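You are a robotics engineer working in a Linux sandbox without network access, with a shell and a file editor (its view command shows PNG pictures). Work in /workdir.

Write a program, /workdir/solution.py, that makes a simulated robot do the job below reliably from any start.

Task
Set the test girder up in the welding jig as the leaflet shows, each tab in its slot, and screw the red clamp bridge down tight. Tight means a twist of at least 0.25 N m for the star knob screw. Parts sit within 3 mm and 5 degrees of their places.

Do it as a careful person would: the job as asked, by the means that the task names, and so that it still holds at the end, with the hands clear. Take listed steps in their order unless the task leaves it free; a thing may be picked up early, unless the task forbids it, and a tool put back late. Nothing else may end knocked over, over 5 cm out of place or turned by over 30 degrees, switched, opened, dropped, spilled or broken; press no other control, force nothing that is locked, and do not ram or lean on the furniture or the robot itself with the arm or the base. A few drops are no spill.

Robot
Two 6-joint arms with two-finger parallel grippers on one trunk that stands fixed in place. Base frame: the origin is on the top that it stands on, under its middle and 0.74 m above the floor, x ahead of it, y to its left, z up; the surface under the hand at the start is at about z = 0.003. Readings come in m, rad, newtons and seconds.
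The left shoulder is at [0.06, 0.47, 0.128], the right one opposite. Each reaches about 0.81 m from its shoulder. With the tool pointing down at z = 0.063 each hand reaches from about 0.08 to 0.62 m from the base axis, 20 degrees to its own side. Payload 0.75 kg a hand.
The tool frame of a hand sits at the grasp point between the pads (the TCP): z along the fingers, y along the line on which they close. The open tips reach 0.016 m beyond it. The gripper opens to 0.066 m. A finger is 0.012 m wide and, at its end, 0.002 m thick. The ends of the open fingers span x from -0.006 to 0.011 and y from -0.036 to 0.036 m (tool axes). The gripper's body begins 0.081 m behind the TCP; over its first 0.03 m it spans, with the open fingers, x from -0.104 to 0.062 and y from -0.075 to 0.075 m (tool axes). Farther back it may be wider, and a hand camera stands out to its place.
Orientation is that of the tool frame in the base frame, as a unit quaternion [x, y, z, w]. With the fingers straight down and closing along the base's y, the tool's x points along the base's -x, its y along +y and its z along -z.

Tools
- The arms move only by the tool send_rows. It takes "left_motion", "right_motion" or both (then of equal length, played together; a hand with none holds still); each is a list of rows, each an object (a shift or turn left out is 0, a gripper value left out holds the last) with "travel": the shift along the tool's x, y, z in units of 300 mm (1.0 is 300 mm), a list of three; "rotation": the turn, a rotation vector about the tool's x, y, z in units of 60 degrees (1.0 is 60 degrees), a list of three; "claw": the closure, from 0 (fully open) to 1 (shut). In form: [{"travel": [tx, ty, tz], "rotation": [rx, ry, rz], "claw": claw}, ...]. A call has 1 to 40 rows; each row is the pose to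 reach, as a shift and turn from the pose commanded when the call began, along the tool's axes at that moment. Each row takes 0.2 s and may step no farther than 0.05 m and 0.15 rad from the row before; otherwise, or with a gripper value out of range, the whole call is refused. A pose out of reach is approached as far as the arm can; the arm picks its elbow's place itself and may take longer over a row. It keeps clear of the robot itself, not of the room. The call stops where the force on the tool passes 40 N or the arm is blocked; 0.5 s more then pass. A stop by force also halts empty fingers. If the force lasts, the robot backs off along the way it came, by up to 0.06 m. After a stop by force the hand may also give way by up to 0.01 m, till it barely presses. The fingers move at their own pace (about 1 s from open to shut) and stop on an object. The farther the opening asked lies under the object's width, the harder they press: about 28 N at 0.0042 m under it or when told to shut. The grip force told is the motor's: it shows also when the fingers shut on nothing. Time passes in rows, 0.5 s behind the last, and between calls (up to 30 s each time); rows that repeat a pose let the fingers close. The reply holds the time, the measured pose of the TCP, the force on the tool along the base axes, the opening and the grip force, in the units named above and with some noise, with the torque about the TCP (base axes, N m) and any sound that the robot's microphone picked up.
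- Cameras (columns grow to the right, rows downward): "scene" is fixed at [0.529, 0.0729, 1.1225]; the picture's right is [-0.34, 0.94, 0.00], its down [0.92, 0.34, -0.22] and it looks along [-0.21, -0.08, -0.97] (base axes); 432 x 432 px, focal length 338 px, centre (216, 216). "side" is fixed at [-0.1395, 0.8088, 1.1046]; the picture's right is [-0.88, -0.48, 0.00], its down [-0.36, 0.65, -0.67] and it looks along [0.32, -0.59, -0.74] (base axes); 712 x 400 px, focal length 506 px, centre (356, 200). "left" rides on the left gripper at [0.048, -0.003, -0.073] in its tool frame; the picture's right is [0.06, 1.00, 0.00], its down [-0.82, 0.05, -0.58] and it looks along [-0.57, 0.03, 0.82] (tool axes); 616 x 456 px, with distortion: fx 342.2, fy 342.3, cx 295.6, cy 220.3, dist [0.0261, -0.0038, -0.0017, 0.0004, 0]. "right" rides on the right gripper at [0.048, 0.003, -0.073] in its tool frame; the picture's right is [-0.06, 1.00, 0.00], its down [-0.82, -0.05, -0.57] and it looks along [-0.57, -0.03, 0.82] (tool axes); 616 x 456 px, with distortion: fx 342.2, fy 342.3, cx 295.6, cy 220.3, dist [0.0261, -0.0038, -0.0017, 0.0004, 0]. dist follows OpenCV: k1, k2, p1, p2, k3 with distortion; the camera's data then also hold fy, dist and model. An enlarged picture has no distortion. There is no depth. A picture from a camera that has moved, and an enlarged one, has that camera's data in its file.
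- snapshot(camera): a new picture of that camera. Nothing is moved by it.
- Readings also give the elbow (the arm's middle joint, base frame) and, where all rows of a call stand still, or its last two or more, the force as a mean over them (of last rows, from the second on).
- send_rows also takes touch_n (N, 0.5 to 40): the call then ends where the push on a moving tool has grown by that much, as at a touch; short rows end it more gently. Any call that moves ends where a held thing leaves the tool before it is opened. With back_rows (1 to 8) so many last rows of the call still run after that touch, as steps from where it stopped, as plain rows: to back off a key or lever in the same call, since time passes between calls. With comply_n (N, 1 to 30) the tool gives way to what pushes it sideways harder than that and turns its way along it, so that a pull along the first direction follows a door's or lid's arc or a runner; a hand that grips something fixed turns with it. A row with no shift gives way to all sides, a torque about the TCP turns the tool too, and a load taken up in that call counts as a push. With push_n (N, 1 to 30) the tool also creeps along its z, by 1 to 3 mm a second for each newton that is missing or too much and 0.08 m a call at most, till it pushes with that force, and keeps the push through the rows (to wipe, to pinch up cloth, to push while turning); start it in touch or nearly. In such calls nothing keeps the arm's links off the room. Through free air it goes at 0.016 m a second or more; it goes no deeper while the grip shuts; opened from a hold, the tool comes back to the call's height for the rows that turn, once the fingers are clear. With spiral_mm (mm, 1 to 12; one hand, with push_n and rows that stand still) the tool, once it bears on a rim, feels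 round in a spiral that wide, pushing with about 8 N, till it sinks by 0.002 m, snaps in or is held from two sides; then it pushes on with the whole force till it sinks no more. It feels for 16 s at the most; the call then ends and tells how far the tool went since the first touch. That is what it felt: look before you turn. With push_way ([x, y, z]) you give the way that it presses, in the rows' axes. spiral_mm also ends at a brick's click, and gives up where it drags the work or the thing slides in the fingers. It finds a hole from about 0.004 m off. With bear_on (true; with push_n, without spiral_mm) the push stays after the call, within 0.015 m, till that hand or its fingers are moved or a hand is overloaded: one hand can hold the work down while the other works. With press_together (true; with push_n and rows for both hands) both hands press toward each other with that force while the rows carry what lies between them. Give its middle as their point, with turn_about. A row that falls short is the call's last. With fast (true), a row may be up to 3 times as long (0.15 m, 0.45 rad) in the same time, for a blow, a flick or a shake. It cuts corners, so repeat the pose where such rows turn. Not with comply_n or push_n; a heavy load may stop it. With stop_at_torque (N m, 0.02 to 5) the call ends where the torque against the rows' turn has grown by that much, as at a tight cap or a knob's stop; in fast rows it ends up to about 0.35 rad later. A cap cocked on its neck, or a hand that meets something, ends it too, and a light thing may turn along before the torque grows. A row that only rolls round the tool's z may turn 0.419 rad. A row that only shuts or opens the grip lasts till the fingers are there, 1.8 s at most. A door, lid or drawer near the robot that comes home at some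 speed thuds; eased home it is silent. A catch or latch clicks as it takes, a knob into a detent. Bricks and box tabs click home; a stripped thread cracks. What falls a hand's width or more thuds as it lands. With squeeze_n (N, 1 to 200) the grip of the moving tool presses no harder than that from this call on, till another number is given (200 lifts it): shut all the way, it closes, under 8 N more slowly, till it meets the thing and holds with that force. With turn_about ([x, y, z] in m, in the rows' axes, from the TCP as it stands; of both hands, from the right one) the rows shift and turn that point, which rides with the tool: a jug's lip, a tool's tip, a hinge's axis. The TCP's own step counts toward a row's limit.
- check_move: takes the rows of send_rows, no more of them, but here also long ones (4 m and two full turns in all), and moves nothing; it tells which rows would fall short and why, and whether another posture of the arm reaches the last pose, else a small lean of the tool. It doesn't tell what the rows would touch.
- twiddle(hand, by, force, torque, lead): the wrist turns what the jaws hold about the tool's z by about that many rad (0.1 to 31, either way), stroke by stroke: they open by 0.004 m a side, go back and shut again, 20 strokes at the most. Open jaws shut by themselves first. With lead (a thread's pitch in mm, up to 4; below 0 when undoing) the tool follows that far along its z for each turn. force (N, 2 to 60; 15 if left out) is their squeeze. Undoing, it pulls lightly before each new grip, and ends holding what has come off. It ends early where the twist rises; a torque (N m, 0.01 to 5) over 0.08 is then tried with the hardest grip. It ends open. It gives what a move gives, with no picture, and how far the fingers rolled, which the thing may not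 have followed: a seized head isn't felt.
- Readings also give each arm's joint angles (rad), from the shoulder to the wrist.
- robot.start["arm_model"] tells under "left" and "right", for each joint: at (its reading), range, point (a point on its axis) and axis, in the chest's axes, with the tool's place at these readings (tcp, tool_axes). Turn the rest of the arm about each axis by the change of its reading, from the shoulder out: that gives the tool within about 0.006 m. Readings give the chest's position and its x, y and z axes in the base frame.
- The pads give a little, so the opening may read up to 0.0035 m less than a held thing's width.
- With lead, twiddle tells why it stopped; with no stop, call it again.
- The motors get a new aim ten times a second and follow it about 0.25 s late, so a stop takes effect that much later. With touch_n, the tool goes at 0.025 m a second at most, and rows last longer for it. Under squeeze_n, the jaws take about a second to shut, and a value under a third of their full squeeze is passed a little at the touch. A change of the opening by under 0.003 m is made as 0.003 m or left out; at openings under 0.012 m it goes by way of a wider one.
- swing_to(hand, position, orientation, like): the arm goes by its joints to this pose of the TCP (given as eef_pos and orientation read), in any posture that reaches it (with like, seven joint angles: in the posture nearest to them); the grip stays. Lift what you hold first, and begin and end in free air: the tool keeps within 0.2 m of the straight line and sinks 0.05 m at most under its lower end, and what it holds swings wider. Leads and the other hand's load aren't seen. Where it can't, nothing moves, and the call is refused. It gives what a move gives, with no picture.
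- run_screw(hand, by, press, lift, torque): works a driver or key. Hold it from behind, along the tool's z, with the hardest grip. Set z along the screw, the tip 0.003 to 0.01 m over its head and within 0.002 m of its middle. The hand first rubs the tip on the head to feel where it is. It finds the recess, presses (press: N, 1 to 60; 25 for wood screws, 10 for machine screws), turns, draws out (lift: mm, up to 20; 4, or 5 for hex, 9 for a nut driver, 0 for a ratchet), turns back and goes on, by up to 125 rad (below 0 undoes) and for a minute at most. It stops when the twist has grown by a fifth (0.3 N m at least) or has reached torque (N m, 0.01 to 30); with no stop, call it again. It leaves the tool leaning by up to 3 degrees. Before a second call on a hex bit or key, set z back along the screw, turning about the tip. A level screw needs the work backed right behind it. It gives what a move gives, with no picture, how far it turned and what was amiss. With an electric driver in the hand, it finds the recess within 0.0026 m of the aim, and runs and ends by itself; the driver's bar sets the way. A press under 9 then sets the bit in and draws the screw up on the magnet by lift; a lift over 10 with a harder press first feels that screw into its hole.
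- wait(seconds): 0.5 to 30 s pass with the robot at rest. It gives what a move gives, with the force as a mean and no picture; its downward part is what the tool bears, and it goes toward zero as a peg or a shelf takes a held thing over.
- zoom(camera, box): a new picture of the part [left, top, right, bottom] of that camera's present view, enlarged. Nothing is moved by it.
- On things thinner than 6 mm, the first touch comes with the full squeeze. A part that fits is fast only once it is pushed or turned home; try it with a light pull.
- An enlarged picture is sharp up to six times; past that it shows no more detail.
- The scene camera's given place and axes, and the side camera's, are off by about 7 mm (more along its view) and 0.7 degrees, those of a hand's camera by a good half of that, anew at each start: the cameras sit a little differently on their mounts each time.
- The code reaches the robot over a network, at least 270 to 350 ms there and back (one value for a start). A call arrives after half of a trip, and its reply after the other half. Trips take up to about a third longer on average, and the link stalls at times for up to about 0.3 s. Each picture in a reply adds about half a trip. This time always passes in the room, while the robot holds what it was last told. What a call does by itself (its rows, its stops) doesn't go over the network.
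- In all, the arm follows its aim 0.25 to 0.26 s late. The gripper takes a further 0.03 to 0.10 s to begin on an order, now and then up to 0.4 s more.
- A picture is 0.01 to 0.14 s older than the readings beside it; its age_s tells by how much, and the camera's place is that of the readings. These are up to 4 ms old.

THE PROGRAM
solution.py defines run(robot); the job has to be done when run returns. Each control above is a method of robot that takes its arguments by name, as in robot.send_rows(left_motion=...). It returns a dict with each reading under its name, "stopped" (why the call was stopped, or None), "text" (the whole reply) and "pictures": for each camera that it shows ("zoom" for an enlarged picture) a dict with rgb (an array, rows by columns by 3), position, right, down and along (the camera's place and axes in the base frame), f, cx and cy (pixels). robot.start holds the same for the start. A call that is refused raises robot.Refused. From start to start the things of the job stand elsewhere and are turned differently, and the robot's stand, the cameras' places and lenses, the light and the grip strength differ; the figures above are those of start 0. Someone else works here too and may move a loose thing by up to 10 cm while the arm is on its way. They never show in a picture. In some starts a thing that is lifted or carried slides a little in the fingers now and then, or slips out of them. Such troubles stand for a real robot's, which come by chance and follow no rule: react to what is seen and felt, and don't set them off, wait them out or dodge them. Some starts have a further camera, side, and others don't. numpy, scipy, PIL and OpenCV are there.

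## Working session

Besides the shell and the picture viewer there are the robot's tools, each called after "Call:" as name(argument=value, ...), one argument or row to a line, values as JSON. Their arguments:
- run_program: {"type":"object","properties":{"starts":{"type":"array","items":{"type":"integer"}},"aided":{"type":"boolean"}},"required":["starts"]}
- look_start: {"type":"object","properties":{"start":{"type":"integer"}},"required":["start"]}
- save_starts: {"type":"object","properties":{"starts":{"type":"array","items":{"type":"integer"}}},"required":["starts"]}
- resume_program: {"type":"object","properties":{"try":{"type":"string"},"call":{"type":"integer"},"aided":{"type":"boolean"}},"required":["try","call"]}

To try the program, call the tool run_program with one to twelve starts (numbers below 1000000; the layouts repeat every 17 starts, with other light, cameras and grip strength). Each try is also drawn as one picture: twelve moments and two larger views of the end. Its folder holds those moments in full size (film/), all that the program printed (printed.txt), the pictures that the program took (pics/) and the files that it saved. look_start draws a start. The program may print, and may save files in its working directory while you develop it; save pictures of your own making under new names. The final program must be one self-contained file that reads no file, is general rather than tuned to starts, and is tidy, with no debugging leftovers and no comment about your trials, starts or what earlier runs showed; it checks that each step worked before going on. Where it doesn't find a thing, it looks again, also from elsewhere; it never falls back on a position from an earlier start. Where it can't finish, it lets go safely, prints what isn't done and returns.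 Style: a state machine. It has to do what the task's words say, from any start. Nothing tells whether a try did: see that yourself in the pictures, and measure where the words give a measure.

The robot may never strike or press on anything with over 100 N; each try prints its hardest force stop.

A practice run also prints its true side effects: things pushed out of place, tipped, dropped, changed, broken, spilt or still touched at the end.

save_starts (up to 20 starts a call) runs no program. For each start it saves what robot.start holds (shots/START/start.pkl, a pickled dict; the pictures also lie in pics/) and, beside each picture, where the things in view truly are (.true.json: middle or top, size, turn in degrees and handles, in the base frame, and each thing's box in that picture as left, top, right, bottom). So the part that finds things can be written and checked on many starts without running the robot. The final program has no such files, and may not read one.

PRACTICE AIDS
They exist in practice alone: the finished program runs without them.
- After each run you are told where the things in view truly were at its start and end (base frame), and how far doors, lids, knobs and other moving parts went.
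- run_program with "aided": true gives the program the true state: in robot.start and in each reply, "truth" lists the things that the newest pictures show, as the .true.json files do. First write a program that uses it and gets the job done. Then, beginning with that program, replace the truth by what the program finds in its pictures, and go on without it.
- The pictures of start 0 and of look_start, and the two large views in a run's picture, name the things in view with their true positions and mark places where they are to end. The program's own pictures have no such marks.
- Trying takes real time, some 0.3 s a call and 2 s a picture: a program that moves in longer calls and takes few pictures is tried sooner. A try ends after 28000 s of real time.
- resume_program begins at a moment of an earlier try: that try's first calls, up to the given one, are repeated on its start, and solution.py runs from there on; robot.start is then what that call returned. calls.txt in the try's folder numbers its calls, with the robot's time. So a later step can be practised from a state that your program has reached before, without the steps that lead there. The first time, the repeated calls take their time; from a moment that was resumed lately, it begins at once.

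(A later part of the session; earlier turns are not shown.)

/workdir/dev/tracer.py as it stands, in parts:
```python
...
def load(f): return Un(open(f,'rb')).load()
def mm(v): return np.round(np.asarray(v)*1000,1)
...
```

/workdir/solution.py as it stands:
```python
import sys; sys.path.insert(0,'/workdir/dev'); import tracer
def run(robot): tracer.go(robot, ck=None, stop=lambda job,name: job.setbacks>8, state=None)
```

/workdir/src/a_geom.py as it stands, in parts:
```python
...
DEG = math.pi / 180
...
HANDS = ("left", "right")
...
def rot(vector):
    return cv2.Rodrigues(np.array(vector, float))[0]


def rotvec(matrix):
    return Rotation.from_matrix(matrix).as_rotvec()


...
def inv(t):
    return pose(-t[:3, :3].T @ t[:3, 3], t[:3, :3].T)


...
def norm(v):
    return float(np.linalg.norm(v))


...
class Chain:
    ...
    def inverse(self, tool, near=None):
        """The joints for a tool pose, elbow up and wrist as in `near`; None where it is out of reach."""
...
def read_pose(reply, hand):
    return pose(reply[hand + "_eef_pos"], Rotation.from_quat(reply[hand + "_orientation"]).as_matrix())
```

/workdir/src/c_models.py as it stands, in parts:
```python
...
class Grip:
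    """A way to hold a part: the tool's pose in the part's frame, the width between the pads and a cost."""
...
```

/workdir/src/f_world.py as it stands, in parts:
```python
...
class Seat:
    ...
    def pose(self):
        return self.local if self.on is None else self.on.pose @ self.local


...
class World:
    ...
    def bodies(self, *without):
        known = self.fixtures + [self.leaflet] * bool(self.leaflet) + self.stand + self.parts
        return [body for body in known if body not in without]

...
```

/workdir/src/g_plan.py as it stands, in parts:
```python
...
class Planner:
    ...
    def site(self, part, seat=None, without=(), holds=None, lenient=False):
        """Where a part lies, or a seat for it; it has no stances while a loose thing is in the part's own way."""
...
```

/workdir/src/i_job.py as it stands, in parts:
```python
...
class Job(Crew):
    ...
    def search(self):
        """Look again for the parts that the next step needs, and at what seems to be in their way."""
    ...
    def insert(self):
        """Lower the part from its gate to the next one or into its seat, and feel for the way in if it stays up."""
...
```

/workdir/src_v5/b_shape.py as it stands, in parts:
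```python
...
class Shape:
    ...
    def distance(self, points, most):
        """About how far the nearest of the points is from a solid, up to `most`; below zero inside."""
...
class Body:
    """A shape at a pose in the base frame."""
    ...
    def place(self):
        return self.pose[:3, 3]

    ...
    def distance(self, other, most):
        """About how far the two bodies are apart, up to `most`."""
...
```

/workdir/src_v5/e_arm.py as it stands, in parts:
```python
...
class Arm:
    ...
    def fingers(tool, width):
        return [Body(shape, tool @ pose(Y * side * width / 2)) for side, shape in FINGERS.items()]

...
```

```bash
cd /workdir; cat > dev/whyheld.py <<'E'
import sys; sys.path[:0]=['/workdir/dev']
import tracer; from tracer import *
def why(site):
    for hold,opts in site.options.items():
        for s in opts:
            last=[]
            def tr(f,e,a):
                if f.f_code.co_name in('vet','way_out','arm_fits'):
                    def loc(f,e,a):
                        if e=='return' and (a is None or a is False or a is np.False_): last.append('%s:%d%s'%(f.f_code.co_name,f.f_lineno,'(b%d)'%(f.f_locals['back']*1000) if 'back' in f.f_locals else '(noik)' if f.f_locals.get('q',1) is None else ''))
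                        return loc
                    return loc
            sys.settrace(tr); r=s.vet(site.body,site.obstacles,site.slack); sys.settrace(None)
            print(hold[0].hand,'q',s.q,'cost %.1f'%s.cost,r,last[-4:],s.rise)
if __name__=='__main__':
    job,_,_=load('/workdir/runs/'+sys.argv[1]); m=job.move; arm=m.pick.arm
    print(arm.q,arm.limits.T,arm.chain.crook,arm.chain.upper,arm.chain.fore,arm.chain.hand, arm.faults[:10], m.place.q)
    hold=(arm,Grip(inv(arm.hold),m.pick.grip.width,0)); why(job.planner.site(arm.load,m.seat,holds=[hold],lenient=True))
E
python dev/whyheld.py 023_start89/ck/0448_recover.pkl; python dev/whyheld.py 023_start89/ck/0411_recover.pkl;  python dev/whyheld.py 023_start89/ck/0509_recover.pkl
```

```text
[-0.97 -0.16  2.51 -0.59  0.54 -1.96] [[-1.34 -1.82  0.35 -3.05  0.12 -3.05]
 [ 1.13  1.22  3.11  3.05  2.2   3.05]] 0.19580912941180167 0.30590300750401256 0.2999876830804892 0.19971594828656022 [ 0.03 -0.01 -0.   -0.07 -0.06 -0.02 -0.    0.    0.    0.01] [-1.25  0.81  1.03 -0.16  0.88 -2.68]
left q [-1.25  0.8   1.04 -0.15  0.9  -2.69] cost 0.7 None ['vet:124'] None
[-1.25  0.8   0.99 -0.14  0.95 -2.69] [[-1.34 -1.82  0.35 -3.05  0.12 -3.05]
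 [ 1.13  1.22  3.11  3.05  2.2   3.05]] 0.19580912941180167 0.30590300750401256 0.2999876830804892 0.19971594828656022 [ 0.03 -0.01 -0.   -0.07 -0.06 -0.02 -0.    0.    0.    0.01] [-1.25  0.81  1.03 -0.14  0.89 -2.69]
left q [-1.25  0.81  1.03 -0.15  0.9  -2.68] cost 0.7 None ['vet:124'] None
[-1.23  0.74  1.09 -0.17  0.99  0.5 ] [[-1.34 -1.82  0.35 -3.05  0.12 -3.05]
 [ 1.13  1.22  3.11  3.05  2.2   3.05]] 0.19580912941180167 0.30590300750401256 0.2999876830804892 0.19971594828656022 [ 0.03 -0.01 -0.   -0.07 -0.06 -0.02 -0.    0.    0.    0.01] [-0.98 -0.1   2.52 -0.71  0.46  1.3 ]
left q [-0.99 -0.11  2.52 -0.69  0.46  1.27] cost 0.6 0.0 [] 0.02
left q [-1.27  0.4   1.8   0.23  1.51 -2.87] cost 1.3 0.0 [] 0.02
```

```bash
cd /workdir; cat > /tmp/t.py <<'E'
import sys; sys.path[:0]=['/workdir/dev']
from whyheld import *
job,_,_=load('/workdir/runs/023_start89/ck/0448_recover.pkl'); m=job.move; arm=m.pick.arm
hold=(arm,Grip(inv(arm.hold),m.pick.grip.width,0)); site=job.planner.site(arm.load,m.seat,holds=[hold],lenient=True)
s=site.options[hold][0]; print(s.tool, m.place.tool)
for nm,B in zip(('f1','f2','palm','fore','upper'),arm.bodies(s.q,0.056)):
    print(nm,'bottom',mm(B.bottom),[(o.name,mm(B.distance(o,0.03))) for o in site.obstacles+[site.body] if B.distance(o,0.03)<0.03])
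print([mm(f.distance(job.world.jig,0.01)) for f in arm.fingers(s.tool,0.056)], [mm(f.distance(job.world.jig,0.01)) for f in arm.fingers(m.place.tool,0.056)])
E
python /tmp/t.py; grep -n "^ *50[78]\|^ *38[78]" runs/023_start89/log.txt | cut -c1-400; python dev/show.py 023_start89 3 520 391:raw:full 392:raw:full 407:raw:full
```

```text
[[ 0.01 -1.    0.    0.25]
 [-0.88 -0.01 -0.48 -0.14]
 [ 0.48  0.   -0.88  0.04]
 [ 0.    0.    0.    1.  ]] [[ 0.01 -1.    0.    0.25]
 [-0.87 -0.01 -0.5  -0.14]
 [ 0.5   0.   -0.87  0.04]
 [ 0.    0.    0.    1.  ]]
f1 bottom 27.5 [('jig', np.float64(-2.5)), ('stop disc', np.float64(19.1)), ('', np.float64(-0.4))]
f2 bottom 27.7 [('jig', np.float64(-2.3)), ('stop disc', np.float64(19.1)), ('', np.float64(0.4))]
palm bottom 62.8 [('jig', np.float64(25.1)), ('stop disc', np.float64(17.8))]
fore bottom 186.9 []
upper bottom 96.6 [('', np.float64(-52.2))]
[np.float64(-2.5), np.float64(-2.4)] [np.float64(0.2), np.float64(0.2)]
541: 387  1065    follow right 1 miss [ 0.7 -0.9 -0.8] [0.1 0.2 0.1]° at [ 223. -737.  250.] w41.8 F [ 0.  1. -8.]
542: 388  1072    follow left 2 miss [-2.9 -0.4 -6.3] [ 0.8  0.3 -0.2]° at [ 247. -139.   71.] w55.6 F [-5. 19. -4.]
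728: 507  1361    follow left 1 miss [-1.2  1.2 -4.4] [ 0.5  0.1 -0.5]° at [ 247. -144.   80.] w55.6 F [  0.  -2. -11.]
729: 508  1363    call send_rows {} stopped in row 3 (left hand): the force on the tool passed its limit at 40 N (the readings are from after the stop); the commanded pose is now the measured one stops so far: 1, the hardest at 40 N | stopped in row 3 (left hand): the force on the tool passed its limit at 40 N (the readings are from after the stop); the commanded pose is now the measured one
```

View /workdir/runs/023_start89/film.png

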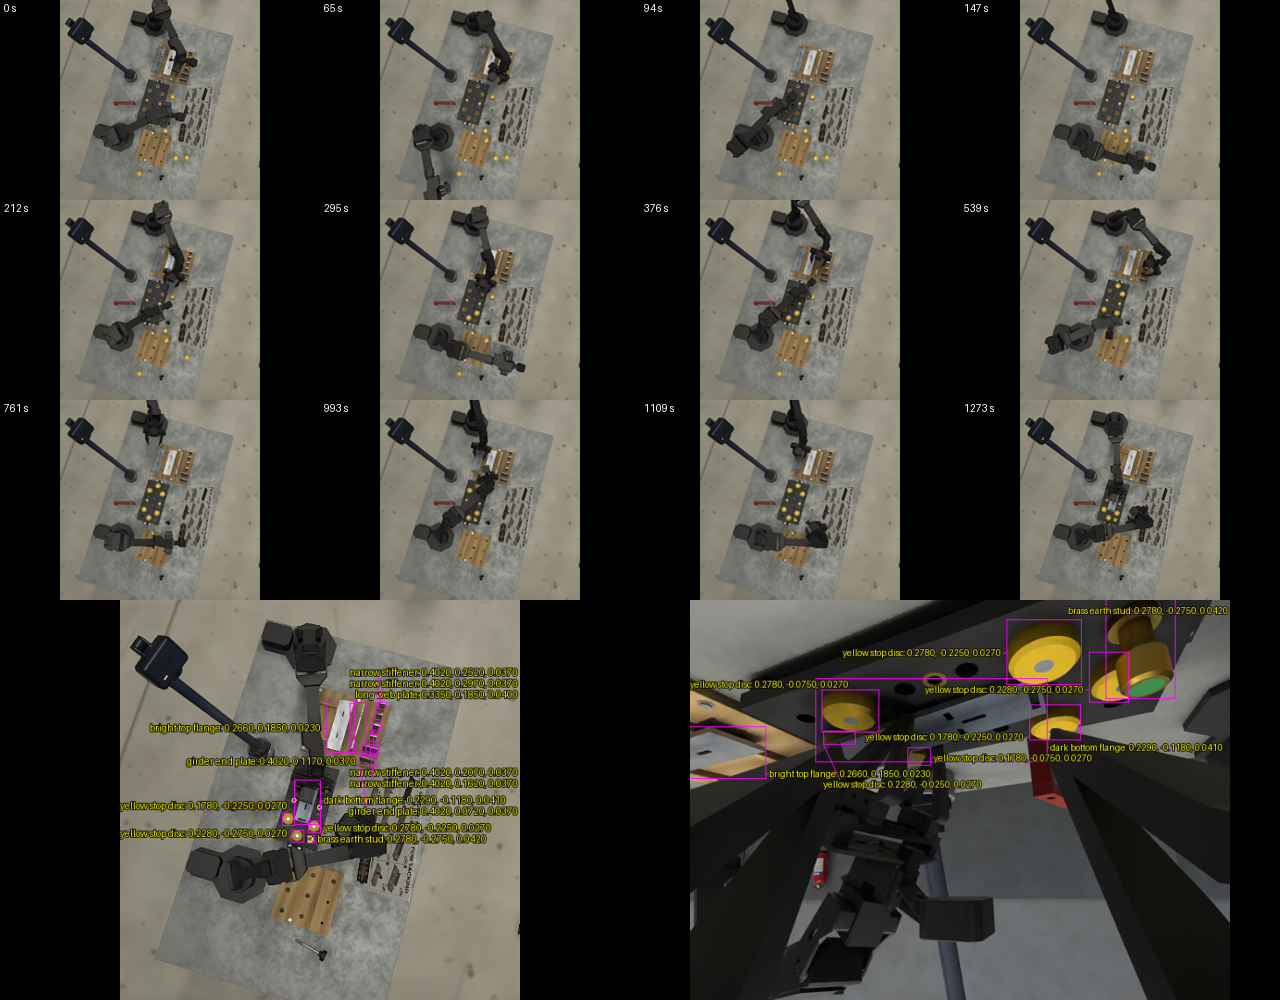

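```bash
cd /workdir; cat > dev/exp3.py <<'E'
import sys; sys.path.insert(0,'/workdir/dev')
from tracer import *
def run(robot):
    out=[]; arms={h:Arm(robot,h) for h in HANDS}
    def probe(h,tag,tools):
        back=inv(read_pose(robot.start,h)); steps=[back@t for t in tools]
        rows=[{"travel":(s[:3,3]/0.3).tolist(),"rotation":(rotvec(s[:3,:3])/(60*DEG)).tolist()} for s in steps]
        try: txt=robot.check_move(**{h+'_motion':rows})['text']
        except robot.Refused as e: txt='REFUSED '+str(e)
        out.append((h,tag,tools,txt))
    S=arms['left'].chain.shoulder*(1,1,0)
    for az,z,yaw,lean in itertools.product((0,-50),(0.02,0.04,0.07,0.11,0.16),(0,45,90,135,180,270),(0,-30,30)):
        if az and lean: continue
        R=rot(Z*az*DEG); turn=R@rot(Z*yaw*DEG)@rot(Y*(180+lean)*DEG)
        probe('left',('base',az,z,yaw,lean),[pose(S+R@(r,0,z),turn) for r in np.arange(0.29,0.09,-0.005)[:40]])
    for y,z,az,lean,roll in itertools.product((-0.05,-0.1),(0.03,0.1),(120,150),(40,),(0,90,180)):
        turn=rot(Z*az*DEG)@rot(Y*(180-lean)*DEG)@rot(Z*roll*DEG)
        probe('right',('pole',y,z,az,lean,roll),[pose((x,y,z),turn) for x in np.arange(0.16,-0.035,-0.005)[:40]])
    pickle.dump((robot.start['arm_model'],out),open('probe.pkl','wb'))
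E
cp dev/exp3.py solution.py
```

```text
(no output)
```

Call:
run_program(
  starts=[3],
  aided=true,
)

```text
start 3: the program ran to its end; ended at 50 s after 144 calls; force stops 0; side effects: none; picture: runs/024_start3/film.png
truly, at the start (base frame, m): dark bottom flange middle [0.226, 0.385, 0.023], turned -90.0 degrees; bright top flange middle [0.316, 0.385, 0.023], turned -90.0 degrees; long web plate middle [0.385, 0.385, 0.04], turned -90.0 degrees; narrow stiffener middle [0.452, 0.497, 0.037], turned -90.0 degrees; narrow stiffener middle [0.452, 0.452, 0.037], turned -90.0 degrees; narrow stiffener middle [0.452, 0.407, 0.037], turned -90.0 degrees; narrow stiffener middle [0.452, 0.362, 0.037], turned -90.0 degrees; girder end plate middle [0.452, 0.317, 0.037], turned -90.0 degrees; girder end plate middle [0.452, 0.272, 0.037], turned -90.0 degrees; yellow stop disc middle [0.035, -0.136, 0.017], turned -95.0 degrees; yellow stop disc middle [0.44, -0.055, 0.017], turned -67.0 degrees; yellow stop disc middle [0.352, -0.138, 0.017], turned -109.0 degrees; yellow stop disc middle [0.417, 0.135, 0.017], turned 50.0 degrees; yellow stop disc middle [0.17, -0.075, 0.017], turned 42.0 degrees; yellow stop disc middle [0.471, -0.437, 0.017], turned 117.0 degrees; brass earth stud middle [0.452, -0.199, 0.058], turned -90.0 degrees
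truly, at the end (base frame, m): dark bottom flange middle [0.226, 0.385, 0.023], turned -90.0 degrees; bright top flange middle [0.316, 0.385, 0.023], turned -90.0 degrees; long web plate middle [0.385, 0.385, 0.04], turned -90.0 degrees; narrow stiffener middle [0.452, 0.497, 0.037], turned -90.0 degrees; narrow stiffener middle [0.452, 0.452, 0.037], turned -90.0 degrees; narrow stiffener middle [0.452, 0.407, 0.037], turned -90.0 degrees; narrow stiffener middle [0.452, 0.362, 0.037], turned -90.0 degrees; girder end plate middle [0.452, 0.317, 0.037], turned -90.0 degrees; girder end plate middle [0.452, 0.272, 0.037], turned -90.0 degrees; yellow stop disc middle [0.035, -0.136, 0.017], turned -95.0 degrees; yellow stop disc middle [0.44, -0.055, 0.017], turned -67.0 degrees; yellow stop disc middle [0.352, -0.138, 0.017], turned -109.0 degrees; yellow stop disc middle [0.417, 0.135, 0.017], turned 50.0 degrees; yellow stop disc middle [0.17, -0.075, 0.017], turned 42.0 degrees; yellow stop disc middle [0.471, -0.437, 0.017], turned 117.0 degrees; brass earth stud middle [0.452, -0.199, 0.058], turned -90.0 degrees
```

```bash
cd /workdir; ls runs | tail -1; python - <<'E'
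import pickle,glob
m,out=pickle.load(open(sorted(glob.glob('runs/02*_start3/probe.pkl'))[-1],'rb'))
for i in (0,6,7,24,100,125): print(out[i][1],out[i][3][:600],'...',out[i][3][-300:],'\n')
E
```

```text
024_start3
('base', 0, 0.02, 0, 0) left hand would fall short: row 33, 34, 35, 36, 37, 38, 39, 40 (row 33: the arm would meet the robot's body; short by 0.007 m and 0.0 rad; no clear posture reaches the last pose from here) ... left hand would fall short: row 33, 34, 35, 36, 37, 38, 39, 40 (row 33: the arm would meet the robot's body; short by 0.007 m and 0.0 rad; no clear posture reaches the last pose from here) 

('base', 0, 0.02, 90, 0) left hand would fall short: row 26, 27, 28, 29, 30, 31, 32, 33, 34, 35, 36, 37, 38, 39, 40 (row 26: the arm would meet the robot's body; short by 0.006 m and 0.0 rad; no clear posture reaches the last pose from here) ... left hand would fall short: row 26, 27, 28, 29, 30, 31, 32, 33, 34, 35, 36, 37, 38, 39, 40 (row 26: the arm would meet the robot's body; short by 0.006 m and 0.0 rad; no clear posture reaches the last pose from here) 

('base', 0, 0.02, 90, -30) left hand would fall short: row 24, 25, 26, 27, 28, 29, 30, 31, 32, 33, 34, 35, 36, 37, 38, 39, 40 (row 24: the arm would meet the robot's body; short by 0.005 m and 0.0 rad; no clear posture reaches the last pose from here) ... left hand would fall short: row 24, 25, 26, 27, 28, 29, 30, 31, 32, 33, 34, 35, 36, 37, 38, 39, 40 (row 24: the arm would meet the robot's body; short by 0.005 m and 0.0 rad; no clear posture reaches the last pose from here) 

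('base', 0, 0.04, 90, 0) left hand would fall short: row 26, 27, 28, 29, 30, 31, 32, 33, 34, 35, 36, 37, 38, 39, 40 (row 26: the arm would meet the robot's body; short by 0.004 m and 0.0 rad; no clear posture reaches the last pose from here) ... left hand would fall short: row 26, 27, 28, 29, 30, 31, 32, 33, 34, 35, 36, 37, 38, 39, 40 (row 26: the arm would meet the robot's body; short by 0.004 m and 0.0 rad; no clear posture reaches the last pose from here) 

('base', -50, 0.04, 180, 0) left hand would fall short: row 1, 2, 3, 4, 5, 6, 7, 8, 9, 10, 11, 12, 13, 14, 15, 16, 17, 18, 19, 20, 21, 22, 23, 24, 25, 26, 27, 28, 29, 30, 31, 32, 33, 34, 35, 36, 37, 38, 39, 40 (row 1: joint 6 at its end (1 is at the shoulder); short by 0.007 m and 0.052 rad; no clear posture reaches the last pose from here) ... d fall short: row 1, 2, 3, 4, 5, 6, 7, 8, 9, 10, 11, 12, 13, 14, 15, 16, 17, 18, 19, 20, 21, 22, 23, 24, 25, 26, 27, 28, 29, 30, 31, 32, 33, 34, 35, 36, 37, 38, 39, 40 (row 1: joint 6 at its end (1 is at the shoulder); short by 0.007 m and 0.052 rad; no clear posture reaches the last pose from here) 

('pole', -0.05, 0.03, 150, 40, 180) right hand would fall short: row 25, 26, 27, 28, 29, 30, 31, 32, 33, 34, 35, 36, 37, 38, 39 (row 25: the arm would meet the robot's body; short by 0.005 m and 0.0 rad; no clear posture reaches the last pose from here) ... right hand would fall short: row 25, 26, 27, 28, 29, 30, 31, 32, 33, 34, 35, 36, 37, 38, 39 (row 25: the arm would meet the robot's body; short by 0.005 m and 0.0 rad; no clear posture reaches the last pose from here) 
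```

```bash
cd /workdir; cat > /tmp/t.py <<'E'
import sys,re; sys.path.insert(0,'/workdir/dev')
from tracer import *
class R: start=pickle.load(open('/workdir/shots/3/start.pkl','rb'))
arms={h:Arm(R,h) for h in HANDS}
m,out=pickle.load(open('runs/024_start3/probe.pkl','rb')); rows={}
D=[]
for h,tag,tools,txt in out:
    a=arms[h]; g=re.search(r'\(row (\d+): ([^;]*); short by ([\d.]+)',txt)
    if not g: res='  ok  '
    elif 'body' not in g[2]: res=' j'+g[2][6:7]+'r'+g[1]
    else:
        i=int(g[1])-1; t=tools[i-1]; q=a.chain.inverse(t); r=norm((t[:3,3]-a.foot.place)[:2]) if tag[0]=='base' else t[0,3]
        f1,f2,palm,fore,up=a.bodies(q); ob=a.foot if tag[0]=='base' else Body(POLE,np.eye(4))
        res='%3d(%2d,%2d,%2d)'%(r*1000,*[1000*x for x in (min(f1.distance(ob,.099),f2.distance(ob,.099)),palm.distance(ob,.099),palm.distance(up,.099) if tag[0]=='base' else fore.distance(ob,.099))])
        D.append((h,tag,t,tools[i]))
    rows.setdefault((tag[0],tag[1],tag[4],tag[2]) if tag[0]=='base' else tag[:4],[]).append(res)
for k in sorted(rows): print(k,*rows[k])
pickle.dump(D,open('/tmp/D.pkl','wb'))
E
python /tmp/t.py
```

```text
('base', -50, 0, 0.02) 134(16,-1,28) 174(24, 9,35) 174(19,28,60) 164(16,13,25)  j6r1 174(19,29,60)
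('base', -50, 0, 0.04) 129(14,-6,24) 169(26, 4,32) 169(21,23,56) 159(19, 8,23)  j6r1 169(22,24,56)
('base', -50, 0, 0.07) 124(32,-6,24) 154(20, 0,24) 159(19,14,51) 144(15, 0,14)  j6r1 159(19,14,51)
('base', -50, 0, 0.11)   ok     ok    99(-18,33,18)   ok    j6r1  99(-19,33,19)
('base', -50, 0, 0.16)   ok     ok     ok     ok    j6r1   ok  
('base', 0, -30, 0.02) 204(51, 5,30) 199(27, 4,39) 179(22,34,49) 144( 9,15,29)  j6r1 179(22,34,49)
('base', 0, -30, 0.04) 204(52,12,44) 184(23,-10,26) 164(15,19,39) 144(10,15,26)  j6r1 169(19,24,39)
('base', 0, -30, 0.07) 149(18,-26,18) 164( 3,-23,10) 159(21,12,30) 139(29,33,27)  j6r1 164(26,17,34)
('base', 0, -30, 0.11) 104( 0,-8,-9) 134(-4, 0,-3) 109(-11,14,17)   ok    j6r1 104(-15,14,17)
('base', 0, -30, 0.16)   ok    99( 1,30,17)   ok     ok    j6r1   ok  
('base', 0, 0, 0.02) 134(20,-1,28) 169(20, 3,31) 169(13,22,55) 169(22,15,28)  j6r1 169(13,22,55)
('base', 0, 0, 0.04) 134(22,-1,28) 169(26, 3,32) 169(20,22,56) 164(25,12,26)  j6r1 169(20,22,56)
('base', 0, 0, 0.07) 124(32,-6,24) 154(21, 0,24) 154(13, 7,47) 149(17, 1,18)  j6r1 154(13, 7,47)
('base', 0, 0, 0.11)   ok     ok    99(-19,33,18)   ok    j6r1  99(-19,33,19)
('base', 0, 0, 0.16)   ok     ok     ok     ok    j6r1   ok  
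('base', 0, 30, 0.02) 114( 0,19,55) 149( 9,18,44) 184(26,36,48) 199(21,16,42) 264(97,25,61) 179(21,32,43)
('base', 0, 30, 0.04) 124( 9,26,54) 149( 9,19,40) 169(19,22,36) 199(22,17,36) 269(99,31,57) 164(16,17,31)
('base', 0, 30, 0.07) 124(33,31,55) 149(33,26,40) 164(26,17,33) 159(-2,-14,11)  j6r2 159(21,12,29)
('base', 0, 30, 0.11)   ok    99(-3,35,27) 104(-15,14,11) 129(-7,-9, 0)  j6r1 109(-11,14,12)
('base', 0, 30, 0.16)   ok     ok     ok   104( 7,24,18)  j6r1   ok  
('pole', -0.1, 0.03, 120)  54(41,38,99)  54(19,54,99)  54(31,56,99)
('pole', -0.1, 0.03, 150)  19(12,22,95)  19(16,28,95)  19( 9,31,95)
('pole', -0.1, 0.1, 120)  59(52,42,99)  54(36,56,99)  54(45,56,99)
('pole', -0.1, 0.1, 150)  19(22,22,95)  19(34,28,95)  19(25,26,95)
('pole', -0.05, 0.03, 120)  64( 7, 8,91)  74(-2,29,99)  64( 1,31,91)
('pole', -0.05, 0.03, 150)  39(-6,-3,99)  74(-3,36,99)  44(-7,23,99)
('pole', -0.05, 0.1, 120)  69(22,14,98)  69(11,32,98)  69(24,29,98)
('pole', -0.05, 0.1, 150)  34( 9,-7,99)  34(-5,14,99)  34( 4,11,99)
```

```bash
cd /workdir; wc -l src/*.py; cat dev/sol.sh; cat src/i_job.py
```

```text
   172 src/a_geom.py
   205 src/b_shape.py
   286 src/c_models.py
   478 src/d_vision.py
   338 src/e_arm.py
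   336 src/f_world.py
   329 src/g_plan.py
   207 src/h_crew.py
   432 src/i_job.py
  2783 total
#!/bin/bash
# sol.sh [ck-file|-] [stop-expr] [state]
ck=None; [ -n "$1" ] && [ "$1" != "-" ] && ck="'/workdir/runs/$1'"
st=None; [ -n "$3" ] && st="'$3'"
cat > /workdir/solution.py <<F
import sys; sys.path.insert(0,'/workdir/dev'); import tracer
def run(robot): tracer.go(robot, ck=$ck, stop=lambda job,name: ${2:-job.setbacks>6}, state=$st)
F
from h_crew import *  # dev

# ---------------------------------------------------------------- the job

PATIENCE = 18
STROKE = 6 * 2 * math.pi / 7
# The wrist's own friction counts in its reading, so both lie above the 0.25 N m that the screws need.
TWIST_NEEDED, TWIST_AIMED = 0.42, 0.58


class Job(Crew):
    """The state machine: each state is a method that returns the next one."""

    def __init__(self, robot):
        super().__init__(robot)
        self.planner = Planner(self.world, self.arms)
        self.move = self.lost_at = None
        self.gates, self.tight = [], []
        self.tries = self.progress = self.setbacks = 0
        self.ready = False

    def run(self, state):
        while state:
            try:
                state = state()
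            except (Trouble, self.robot.Refused) as trouble:
                print(f"Trouble: {trouble}")
                state = self.recover if self.patient() else self.give_up

    def patient(self):
        """Count one more attempt; returns whether the job has moved on lately."""
        done = sum(bool(part.seat) for part in self.world.parts) + len(self.tight)
        self.setbacks = 0 if done > self.progress else self.setbacks + 1
        self.progress = max(self.progress, done)
        return self.setbacks < PATIENCE

    # -- getting to know the place

    def wake(self):
        for arm in self.arms:
            arm.sync()
        return self.survey

    def survey(self):
        world = self.world
        for view in self.overviews():
            if not world.jig:
                world.find_jig(view)
            if world.jig and world.anchor(view, world.jig):
                world.find_fixtures(view)
                world.find_missing(view)
                if world.rack and world.block and world.leaflet:
                    break
        if not world.jig or not world.rack:
            raise Trouble("the jig or the rack is not to be seen")
        return self.learn_arms

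    def learn_arms(self):
        world, views = self.world, []
        for arm in self.arms:
            views += self.calibrate(arm)
            self.travel(arm, arm.rest)
        for fixture in world.fixtures[1:]:
            fit = align(views, [fixture], world.bodies(fixture), fixture.middle, spread((2, 2, 0.05), (0, 0, 0.5)))
            if fit.support > 0.2:
                for body in [fixture] + [p for p in world.parts if p.distance(fixture, 3 * MM) < 3 * MM]:
                    body.pose = fit.moved(body.pose)
        self.ready = True
        return self.take_stock(views)

    def take_stock(self, views):
        """Make sure of every part, so that none stands unseen in the arms' way."""
        world = self.world
        self.settle_doubts()
        for view in views:
            world.find_missing(view, world.jig.place, 0.3)
        for _ in range(2):
            self.sweep(NEEDED, None)
            if self.settle_doubts():
                break
        return self.choose

    def search(self):
        """Look again for the parts that the next step needs, and at what seems to be in their way."""
        world, seats = self.world, self.world.open_seats()
        kind, loose = seats[0].kind, [part for part in world.parts if not part.seat]
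        wanted = [part for part in loose if part.kind is kind] + [Body(kind.shape, seat.pose) for seat in seats]
        for part in loose if self.lost_at is None else ():
            if part in wanted or (part.shape.paint != PLAIN and min(part.distance(b, 0.03) for b in wanted) < 0.03):
                self.examine(part)
        if world.missing(kind) and self.lost_at is None:
            view = self.scene_view()
            world.anchor(view, world.jig)
            world.find_missing(view)
        self.sweep([kind], self.lost_at)
        self.lost_at = None
        return self.choose

    # -- one part

    def choose(self):
        seats = self.world.open_seats()
        if not self.patient():
            return self.give_up
        for part in self.world.parts:
            self.move = part.leans and self.planner.again(part, part.seat)
            if self.move:
                return self.grasp
        if not seats:
            return self.tighten
        known = any(part.kind is seats[0].kind and not part.seat for part in self.world.parts)
        self.move = self.planner.next_move(seats) if known and self.lost_at is None else None
        return self.inspect if self.move else self.search

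    def inspect(self):
        """Look at the part and its neighbours from near by, and plan the move again."""
        part, seat = self.move.part, self.move.seat
        self.make_way(self.move.pick.arm, [self.move.pick.q])
        was_seated, part.seat = part.seat, None
        if not self.examine(part, self.move.pick) or (not was_seated and self.world.claim(part)):
            return self.choose
        self.move = self.planner.again(part, seat)
        return self.grasp if self.move else self.choose

    def hover(self):
        """Bring the open hand before the part, and look at it from there."""
        part, pick = self.move.part, self.move.pick
        arm = pick.arm
        self.make_way(arm, [pick.q])
        self.travel(arm, arm.joints_for(pick.tool @ pose(-Z * pick.back)))
        arm.spread_fingers(pick.opening)
        return self.sight(arm, part.spot)

    def straddle(self):
        """Bring the open fingers to both sides of the part; returns the tool's pose that was aimed at."""
        part, pick = self.move.part, self.move.pick
        arm, tool = pick.arm, part.twin_near(pick.at) @ pick.local
        way, play = tool[:3, 2], (pick.opening - pick.grip.width) / 2
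        arm.poise(shifted(tool, -way * 20 * MM), way, [PINCH], play / 4)
        short = arm.advance(tool, way, 0)
        if short > 1.5 * MM and arm.advance(tool, way, min(short, 5 * MM), 1.5) > 4 * MM:
            raise Trouble(f"the fingers do not get down to the {part.name}")
        return tool

    def grasp(self):
        part, pick = self.move.part, self.move.pick
        arm, view = pick.arm, self.hover()
        if part.seat:
            self.world.check_seated([view], part.kind)
            if not part.leans:
                return self.choose
        elif self.world.follow(view, part, part.near(part.cov + part.loose(1.2, 1.5)), part.near(part.loose(5, 6), 5)) is False:
            raise Trouble(f"the {part.name} is no longer where it was")
        tool = self.straddle()
        arm.spread_fingers(0)
        if not self.holds(arm):
            raise Trouble(f"the fingers did not close on the {part.name}")
        off = apply(inv(arm.tool()), apply(tool, PINCH)) - PINCH
        if part.seat:
            arm.take(part, inv(arm.tool()) @ part.pose)
            return self.straighten
        arm.take(part, part.kind.twin_near(pose(off * (1, 0, 1)) @ inv(pick.grip.tool), inv(tool) @ part.pose))
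        arm.reach(shifted(arm.tool(), Z * pick.rise), 5 * MM)
        return self.carry

    def straighten(self):
        """Stand a plate up that has tipped in its slot."""
        part, arm = self.move.part, self.move.pick.arm
        arm.reach(slid_to(part.seat.pose, part.pose) @ inv(arm.hold), 1.2 * MM, 2 * MM)
        part.seat = None
        return self.release

    def holds(self, arm):
        width = self.move.pick.grip.width
        return 0.7 * width - 1.5 * MM < arm.width < width + 6 * MM

    def gauge(self, arm, gate=None):
        """Measure how a part lies in the fingers, and its guide in the jig; at a gate the other hand looks too."""
        part, world = arm.load, self.world
        if not self.holds(arm):
            raise Trouble(f"the {part.name} has left the fingers")
        views = self.views(arm, bool(gate))
        adrift = views[0].doubt_at(part.spot)
        if gate and np.trace(adrift[:3, :3]) > (1.2 * MM) ** 2:
            # The hand's own camera has no fixture in sight: it tells the hold, and the other one where the hand is.
            world.check_seated(views[1:], gate.guide)
            world.track(views[:1], part, *arm.slides())
            held = part.pose
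            seen = world.track(views[1:], part, part.near(part.cov + adrift), part.near(4 * (part.cov + adrift), 5))
            arm.base = part.pose @ inv(held) @ arm.base
        else:
            world.check_seated(views, gate and gate.guide)
            seen = world.track(views, part, *arm.slides())
        if gate and seen is False:
            raise Trouble(f"the {part.name} is not where it should be in the fingers")
        arm.hold = inv(arm.tool()) @ part.pose

    def views(self, arm, watched):
        """The hand's own view of the moving part and, if it is watched, the other's view of it and of its seat."""
        part = self.move.part
        views = [self.sight(arm, part.spot)]
        if watched:
            corners = np.vstack([apply(at, part.shape.hull) for at in (part.pose, self.move.seat.pose)])
            size = max(0.17, 0.04 + norm(np.ptp(corners, axis=0)))
            views.append(self.sight(self.other(arm), (corners.min(0) + corners.max(0)) / 2, size))
        return views

    def goal(self, gate=None, height=None):
        """The pose of the moving part in its seat, or at a gate, or at a height in line with a gate."""
        seat, place = self.move.seat, self.move.place
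        at = seat.kind.twin_near(self.world.guided(seat, gate and gate.guide), place.tool @ place.arm.hold)
        if gate:
            at = shifted(at, seat.pose[:3, :3] @ np.r_[gate.shift[:2], gate.shift[2] if height is None else height])
        return at

    def carry(self):
        """See how the part lies in the fingers, and bring it over its seat with the other hand looking on."""
        move = self.move
        arm = move.pick.arm
        self.gauge(arm)
        found = self.planner.held(arm, move.pick.grip, [move.seat])
        if not found:
            raise Trouble(f"the {move.part.name} can't be set as it is held")
        return self.bring(*found)

    def bring(self, place, seat):
        move, arm = self.move, place.arm
        move.place, move.seat = place, seat
        self.gates, self.tries = list(seat.gates), 0
        aside = seat.pose[:3, :3] @ (seat.gates[0].shift * (1, 1, 0)) if seat.gates else np.zeros(3)
        postures = [place.q, arm.joints_for(place.tool @ pose(-Z * place.back)),
                    arm.joints_for(shifted(place.tool, aside + Z * (place.rise + 5 * MM)))]
        self.make_way(arm, postures)
        self.travel(arm, postures[-1])
        if not seat.gates:
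            return self.set_down
        self.watch(arm, Body(arm.load.shape, self.goal(seat.gates[-1])), postures)
        self.gauge(arm, seat.gates[0])
        return self.line_up

    def line_up(self):
        """Bring the part to its next gate, as the cameras measure it."""
        arm, gate = self.move.pick.arm, self.gates[0]
        toes = Body(arm.load.shape, self.goal(gate)).toes
        for _ in range(3):
            arm.poise(self.goal(gate) @ inv(arm.hold), -Z, apply(arm.hold, toes), gate.play)
            self.gauge(arm, gate)
            across, along = arm.miss(self.goal(gate) @ inv(arm.hold), -Z, apply(arm.hold, toes))
            if across < 1.4 * gate.play and abs(along) < 3.5 * MM:
                break
        if norm(gate.shift[:2]) > 2 * MM:
            self.gates.pop(0)
            return self.line_up
        return self.insert

    def insert(self):
        """Lower the part from its gate to the next one or into its seat, and feel for the way in if it stays up."""
        part, arm, gate = self.move.part, self.move.pick.arm, self.gates[0]
        last = len(self.gates) == 1
        goal = self.goal(gate, 0 if last else self.gates[1].shift[2] + 12 * MM)
        if arm.advance(goal @ inv(arm.hold), -Z, 3 * MM) > 2.5 * MM and self.tries:
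            arm.press(7, spiral_mm=2.5)
        self.gauge(arm, gate)
        toes = Body(part.shape, goal).toes
        heights = (apply(part.pose, toes) - apply(goal, toes))[:, 2]
        if (heights.mean() < 2.3 * MM and heights.max() < 4.5 * MM) or (not last and heights.max() < 50 * MM):
            self.gates.pop(0)
            return self.release if last else self.line_up
        self.tries += 1
        arm.reach(shifted(arm.tool(), Z * max(gate.shift[2] - heights.min(), 4 * MM)), 4 * MM, 0.004)
        self.gauge(arm, gate)
        if self.tries == 4 or not self.planner.held(arm, self.move.pick.grip, [self.move.seat]):
            raise Trouble(f"the {part.name} does not go into its seat")
        return self.line_up

    def set_down(self):
        """Stand the part on a level top."""
        arm = self.move.pick.arm
        arm.poise(shifted(self.goal(), Z * 12 * MM) @ inv(arm.hold), -Z, [PINCH], 4 * MM)
        arm.advance(self.goal() @ inv(arm.hold), -Z, 5 * MM)
        return self.release

    def release(self):
        place = self.move.place
        arm = place.arm
        arm.relax()
        arm.take(None, None)
        arm.spread_fingers(max(place.opening, 14 * MM))
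        arm.reach(arm.tool() @ pose(-Z * place.back), 10 * MM)
        return self.verify

    def verify(self):
        """See whether the part has stayed where it was put."""
        move, world = self.move, self.world
        part, arm = move.part, move.pick.arm
        views = self.views(arm, bool(move.seat.gates))
        world.check_seated(views, *UPRIGHT_PLATES * (part.kind in UPRIGHT_PLATES))
        guesses = [part.near(part.loose(2, 3), 3)]
        if move.seat in world.open_seats():
            guesses += part.stands(slid_to(move.seat.pose, part.twin_near(move.seat.pose)))
        seen = world.track(views, part, *guesses)
        if not seen and not self.examine(part):
            self.lost_at = part.spot
        elif move.seat in world.open_seats() and not world.claim(part):
            part.failures.append((arm, move.pick.grip))
        self.move = None
        return self.choose

    # -- the screws

    def tighten(self):
        """Bring a hand straight over a screw that is not tight yet."""
        slack = [part for part in self.world.seated(SCREW) if part not in self.tight]
        if not slack:
            return self.finish
        part = slack[0]
        site = self.planner.site(part, holds=[(arm, KNOB) for arm in self.arms])
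        self.move, self.tries = cheapest_move(part, site, site), 0
        if not self.move:
            raise Trouble(f"no hand gets over the {part.name}")
        other = self.other(self.move.pick.arm)
        self.travel(other, other.rest)
        self.hover()
        self.thread_left()
        self.straddle()
        return self.turn

    def thread_left(self):
        """Measure how far the screw under the hand still has to go down."""
        part, arm = self.move.part, self.move.pick.arm
        guesses = [part.near(part.loose((0.4, 0.4, 2), 0.4)), part.near(part.loose((1, 1, 6), 1.5), 5)]
        if not self.world.track([self.sight(arm, part.spot)], part, *guesses):
            part.seat = None
            raise Trouble(f"the {part.name} is not in its hole")
        return part.place[2] - JIG_TOP - BRIDGE_TOP

    def turn(self):
        """One stroke of the wrist: back with the fingers open, and on with the knob between them."""
        part, arm = self.move.part, self.move.pick.arm
        arm.spread_fingers(58 * MM)
        arm.roll(-STROKE / 2)
        before, left = part.place[2], self.thread_left()
        self.tries = 0 if part.place[2] < before - 0.6 * MM else self.tries + 1
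        if self.tries > 4:
            part.seat = None if left > 7 * MM else part.seat
            raise Trouble(f"the {part.name} does not go down")
        arm.reach(part.twin_near(arm.tool() @ inv(KNOB.tool)) @ KNOB.tool, 2.5 * MM)
        arm.spread_fingers(0)
        if not self.holds(arm):
            raise Trouble(f"the fingers did not close on the {part.name}")
        resisted = arm.roll(STROKE / 2, 0.4 if left > 2.5 * MM else 0.12, stop_at_torque=0.15)
        return self.pull_tight if resisted or arm.twist > 0.2 else self.turn

    def pull_tight(self):
        """Turn on by small steps until the twist is well past what is asked, or the fingers slip."""
        part, pick = self.move.part, self.move.pick
        arm, most = pick.arm, 0.0
        for _ in range(20):
            if most > TWIST_AIMED or arm.twist < most - 0.15 or arm.command[5] > arm.limits[5, 1] - 0.1:
                break
            arm.roll(arm.command[5] + 0.04)
            most = max(most, arm.twist)
        arm.relax()
        arm.spread_fingers(58 * MM)
        if most < TWIST_NEEDED:
            return self.turn
        if self.thread_left() > 1.5 * MM:
            raise Trouble(f"the {part.name} jams above the bridge")
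        self.tight.append(part)
        arm.reach(arm.tool() @ pose(-Z * pick.back), 10 * MM)
        self.move = None
        return self.choose

    # -- endings and mishaps

    def recover(self):
        """Get the hand clear after a trouble, and set down what it still holds."""
        if not self.ready:
            return self.survey
        if not self.move:
            return self.choose
        part, pick = self.move.part, self.move.pick
        arm = pick.arm
        part.failures.append((arm, pick.grip))
        arm.read(self.robot.wait(seconds=1))
        if arm.load and self.holds(arm):
            return self.put_back
        if arm.load:
            self.world.parts.remove(part)
            self.lost_at = part.spot
            arm.take(None, None)
        self.move = None
        if clearance(arm, arm.q, self.obstacles(arm), 15 * MM) < 15 * MM:
            arm.spread_fingers(max(arm.width, pick.opening))
            arm.reach(arm.tool() @ pose(-Z * pick.back), 10 * MM)
        return self.choose

    def put_back(self):
        """Lift the held part clear and take it to a berth, from where it can be picked up anew."""
        part, pick = self.move.part, self.move.pick
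        arm = pick.arm
        for _ in range(6):
            if clearance(arm, arm.q, self.obstacles(arm), 10 * MM) < 10 * MM:
                arm.reach(shifted(arm.tool(), Z * 20 * MM), 8 * MM)
        berths = [berth for berth in self.world.berths(part, part.place, 0) if berth.on is not self.world.jig]
        found = self.planner.held(arm, pick.grip, berths)
        return self.bring(*found) if found else self.give_up

    def give_up(self):
        """Lower and let go of anything that is held."""
        for arm in self.arms:
            with contextlib.suppress(Trouble, self.robot.Refused):
                if arm.load:
                    arm.press(3)
                    arm.take(None, None)
                    arm.spread_fingers(arm.width + 12 * MM)
                    arm.reach(arm.tool() @ pose(-Z * 50 * MM), 10 * MM)
        return self.finish

    def finish(self):
        for arm in self.arms:
            with contextlib.suppress(Trouble, self.robot.Refused):
                self.travel(arm, arm.rest)
        undone = [f"{count - len(self.world.seated(kind))} x {kind.name} not set" for kind, count in NEEDED.items()
                  if len(self.world.seated(kind)) < count]
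        undone += [f"{2 - len(self.tight)} x {SCREW.name} not tight"] * (len(self.tight) < 2)
        print("Not done: " + "; ".join(undone) if undone else "The girder is set up and clamped.")


def run(robot):
    job = Job(robot)
    job.run(job.wake)
```

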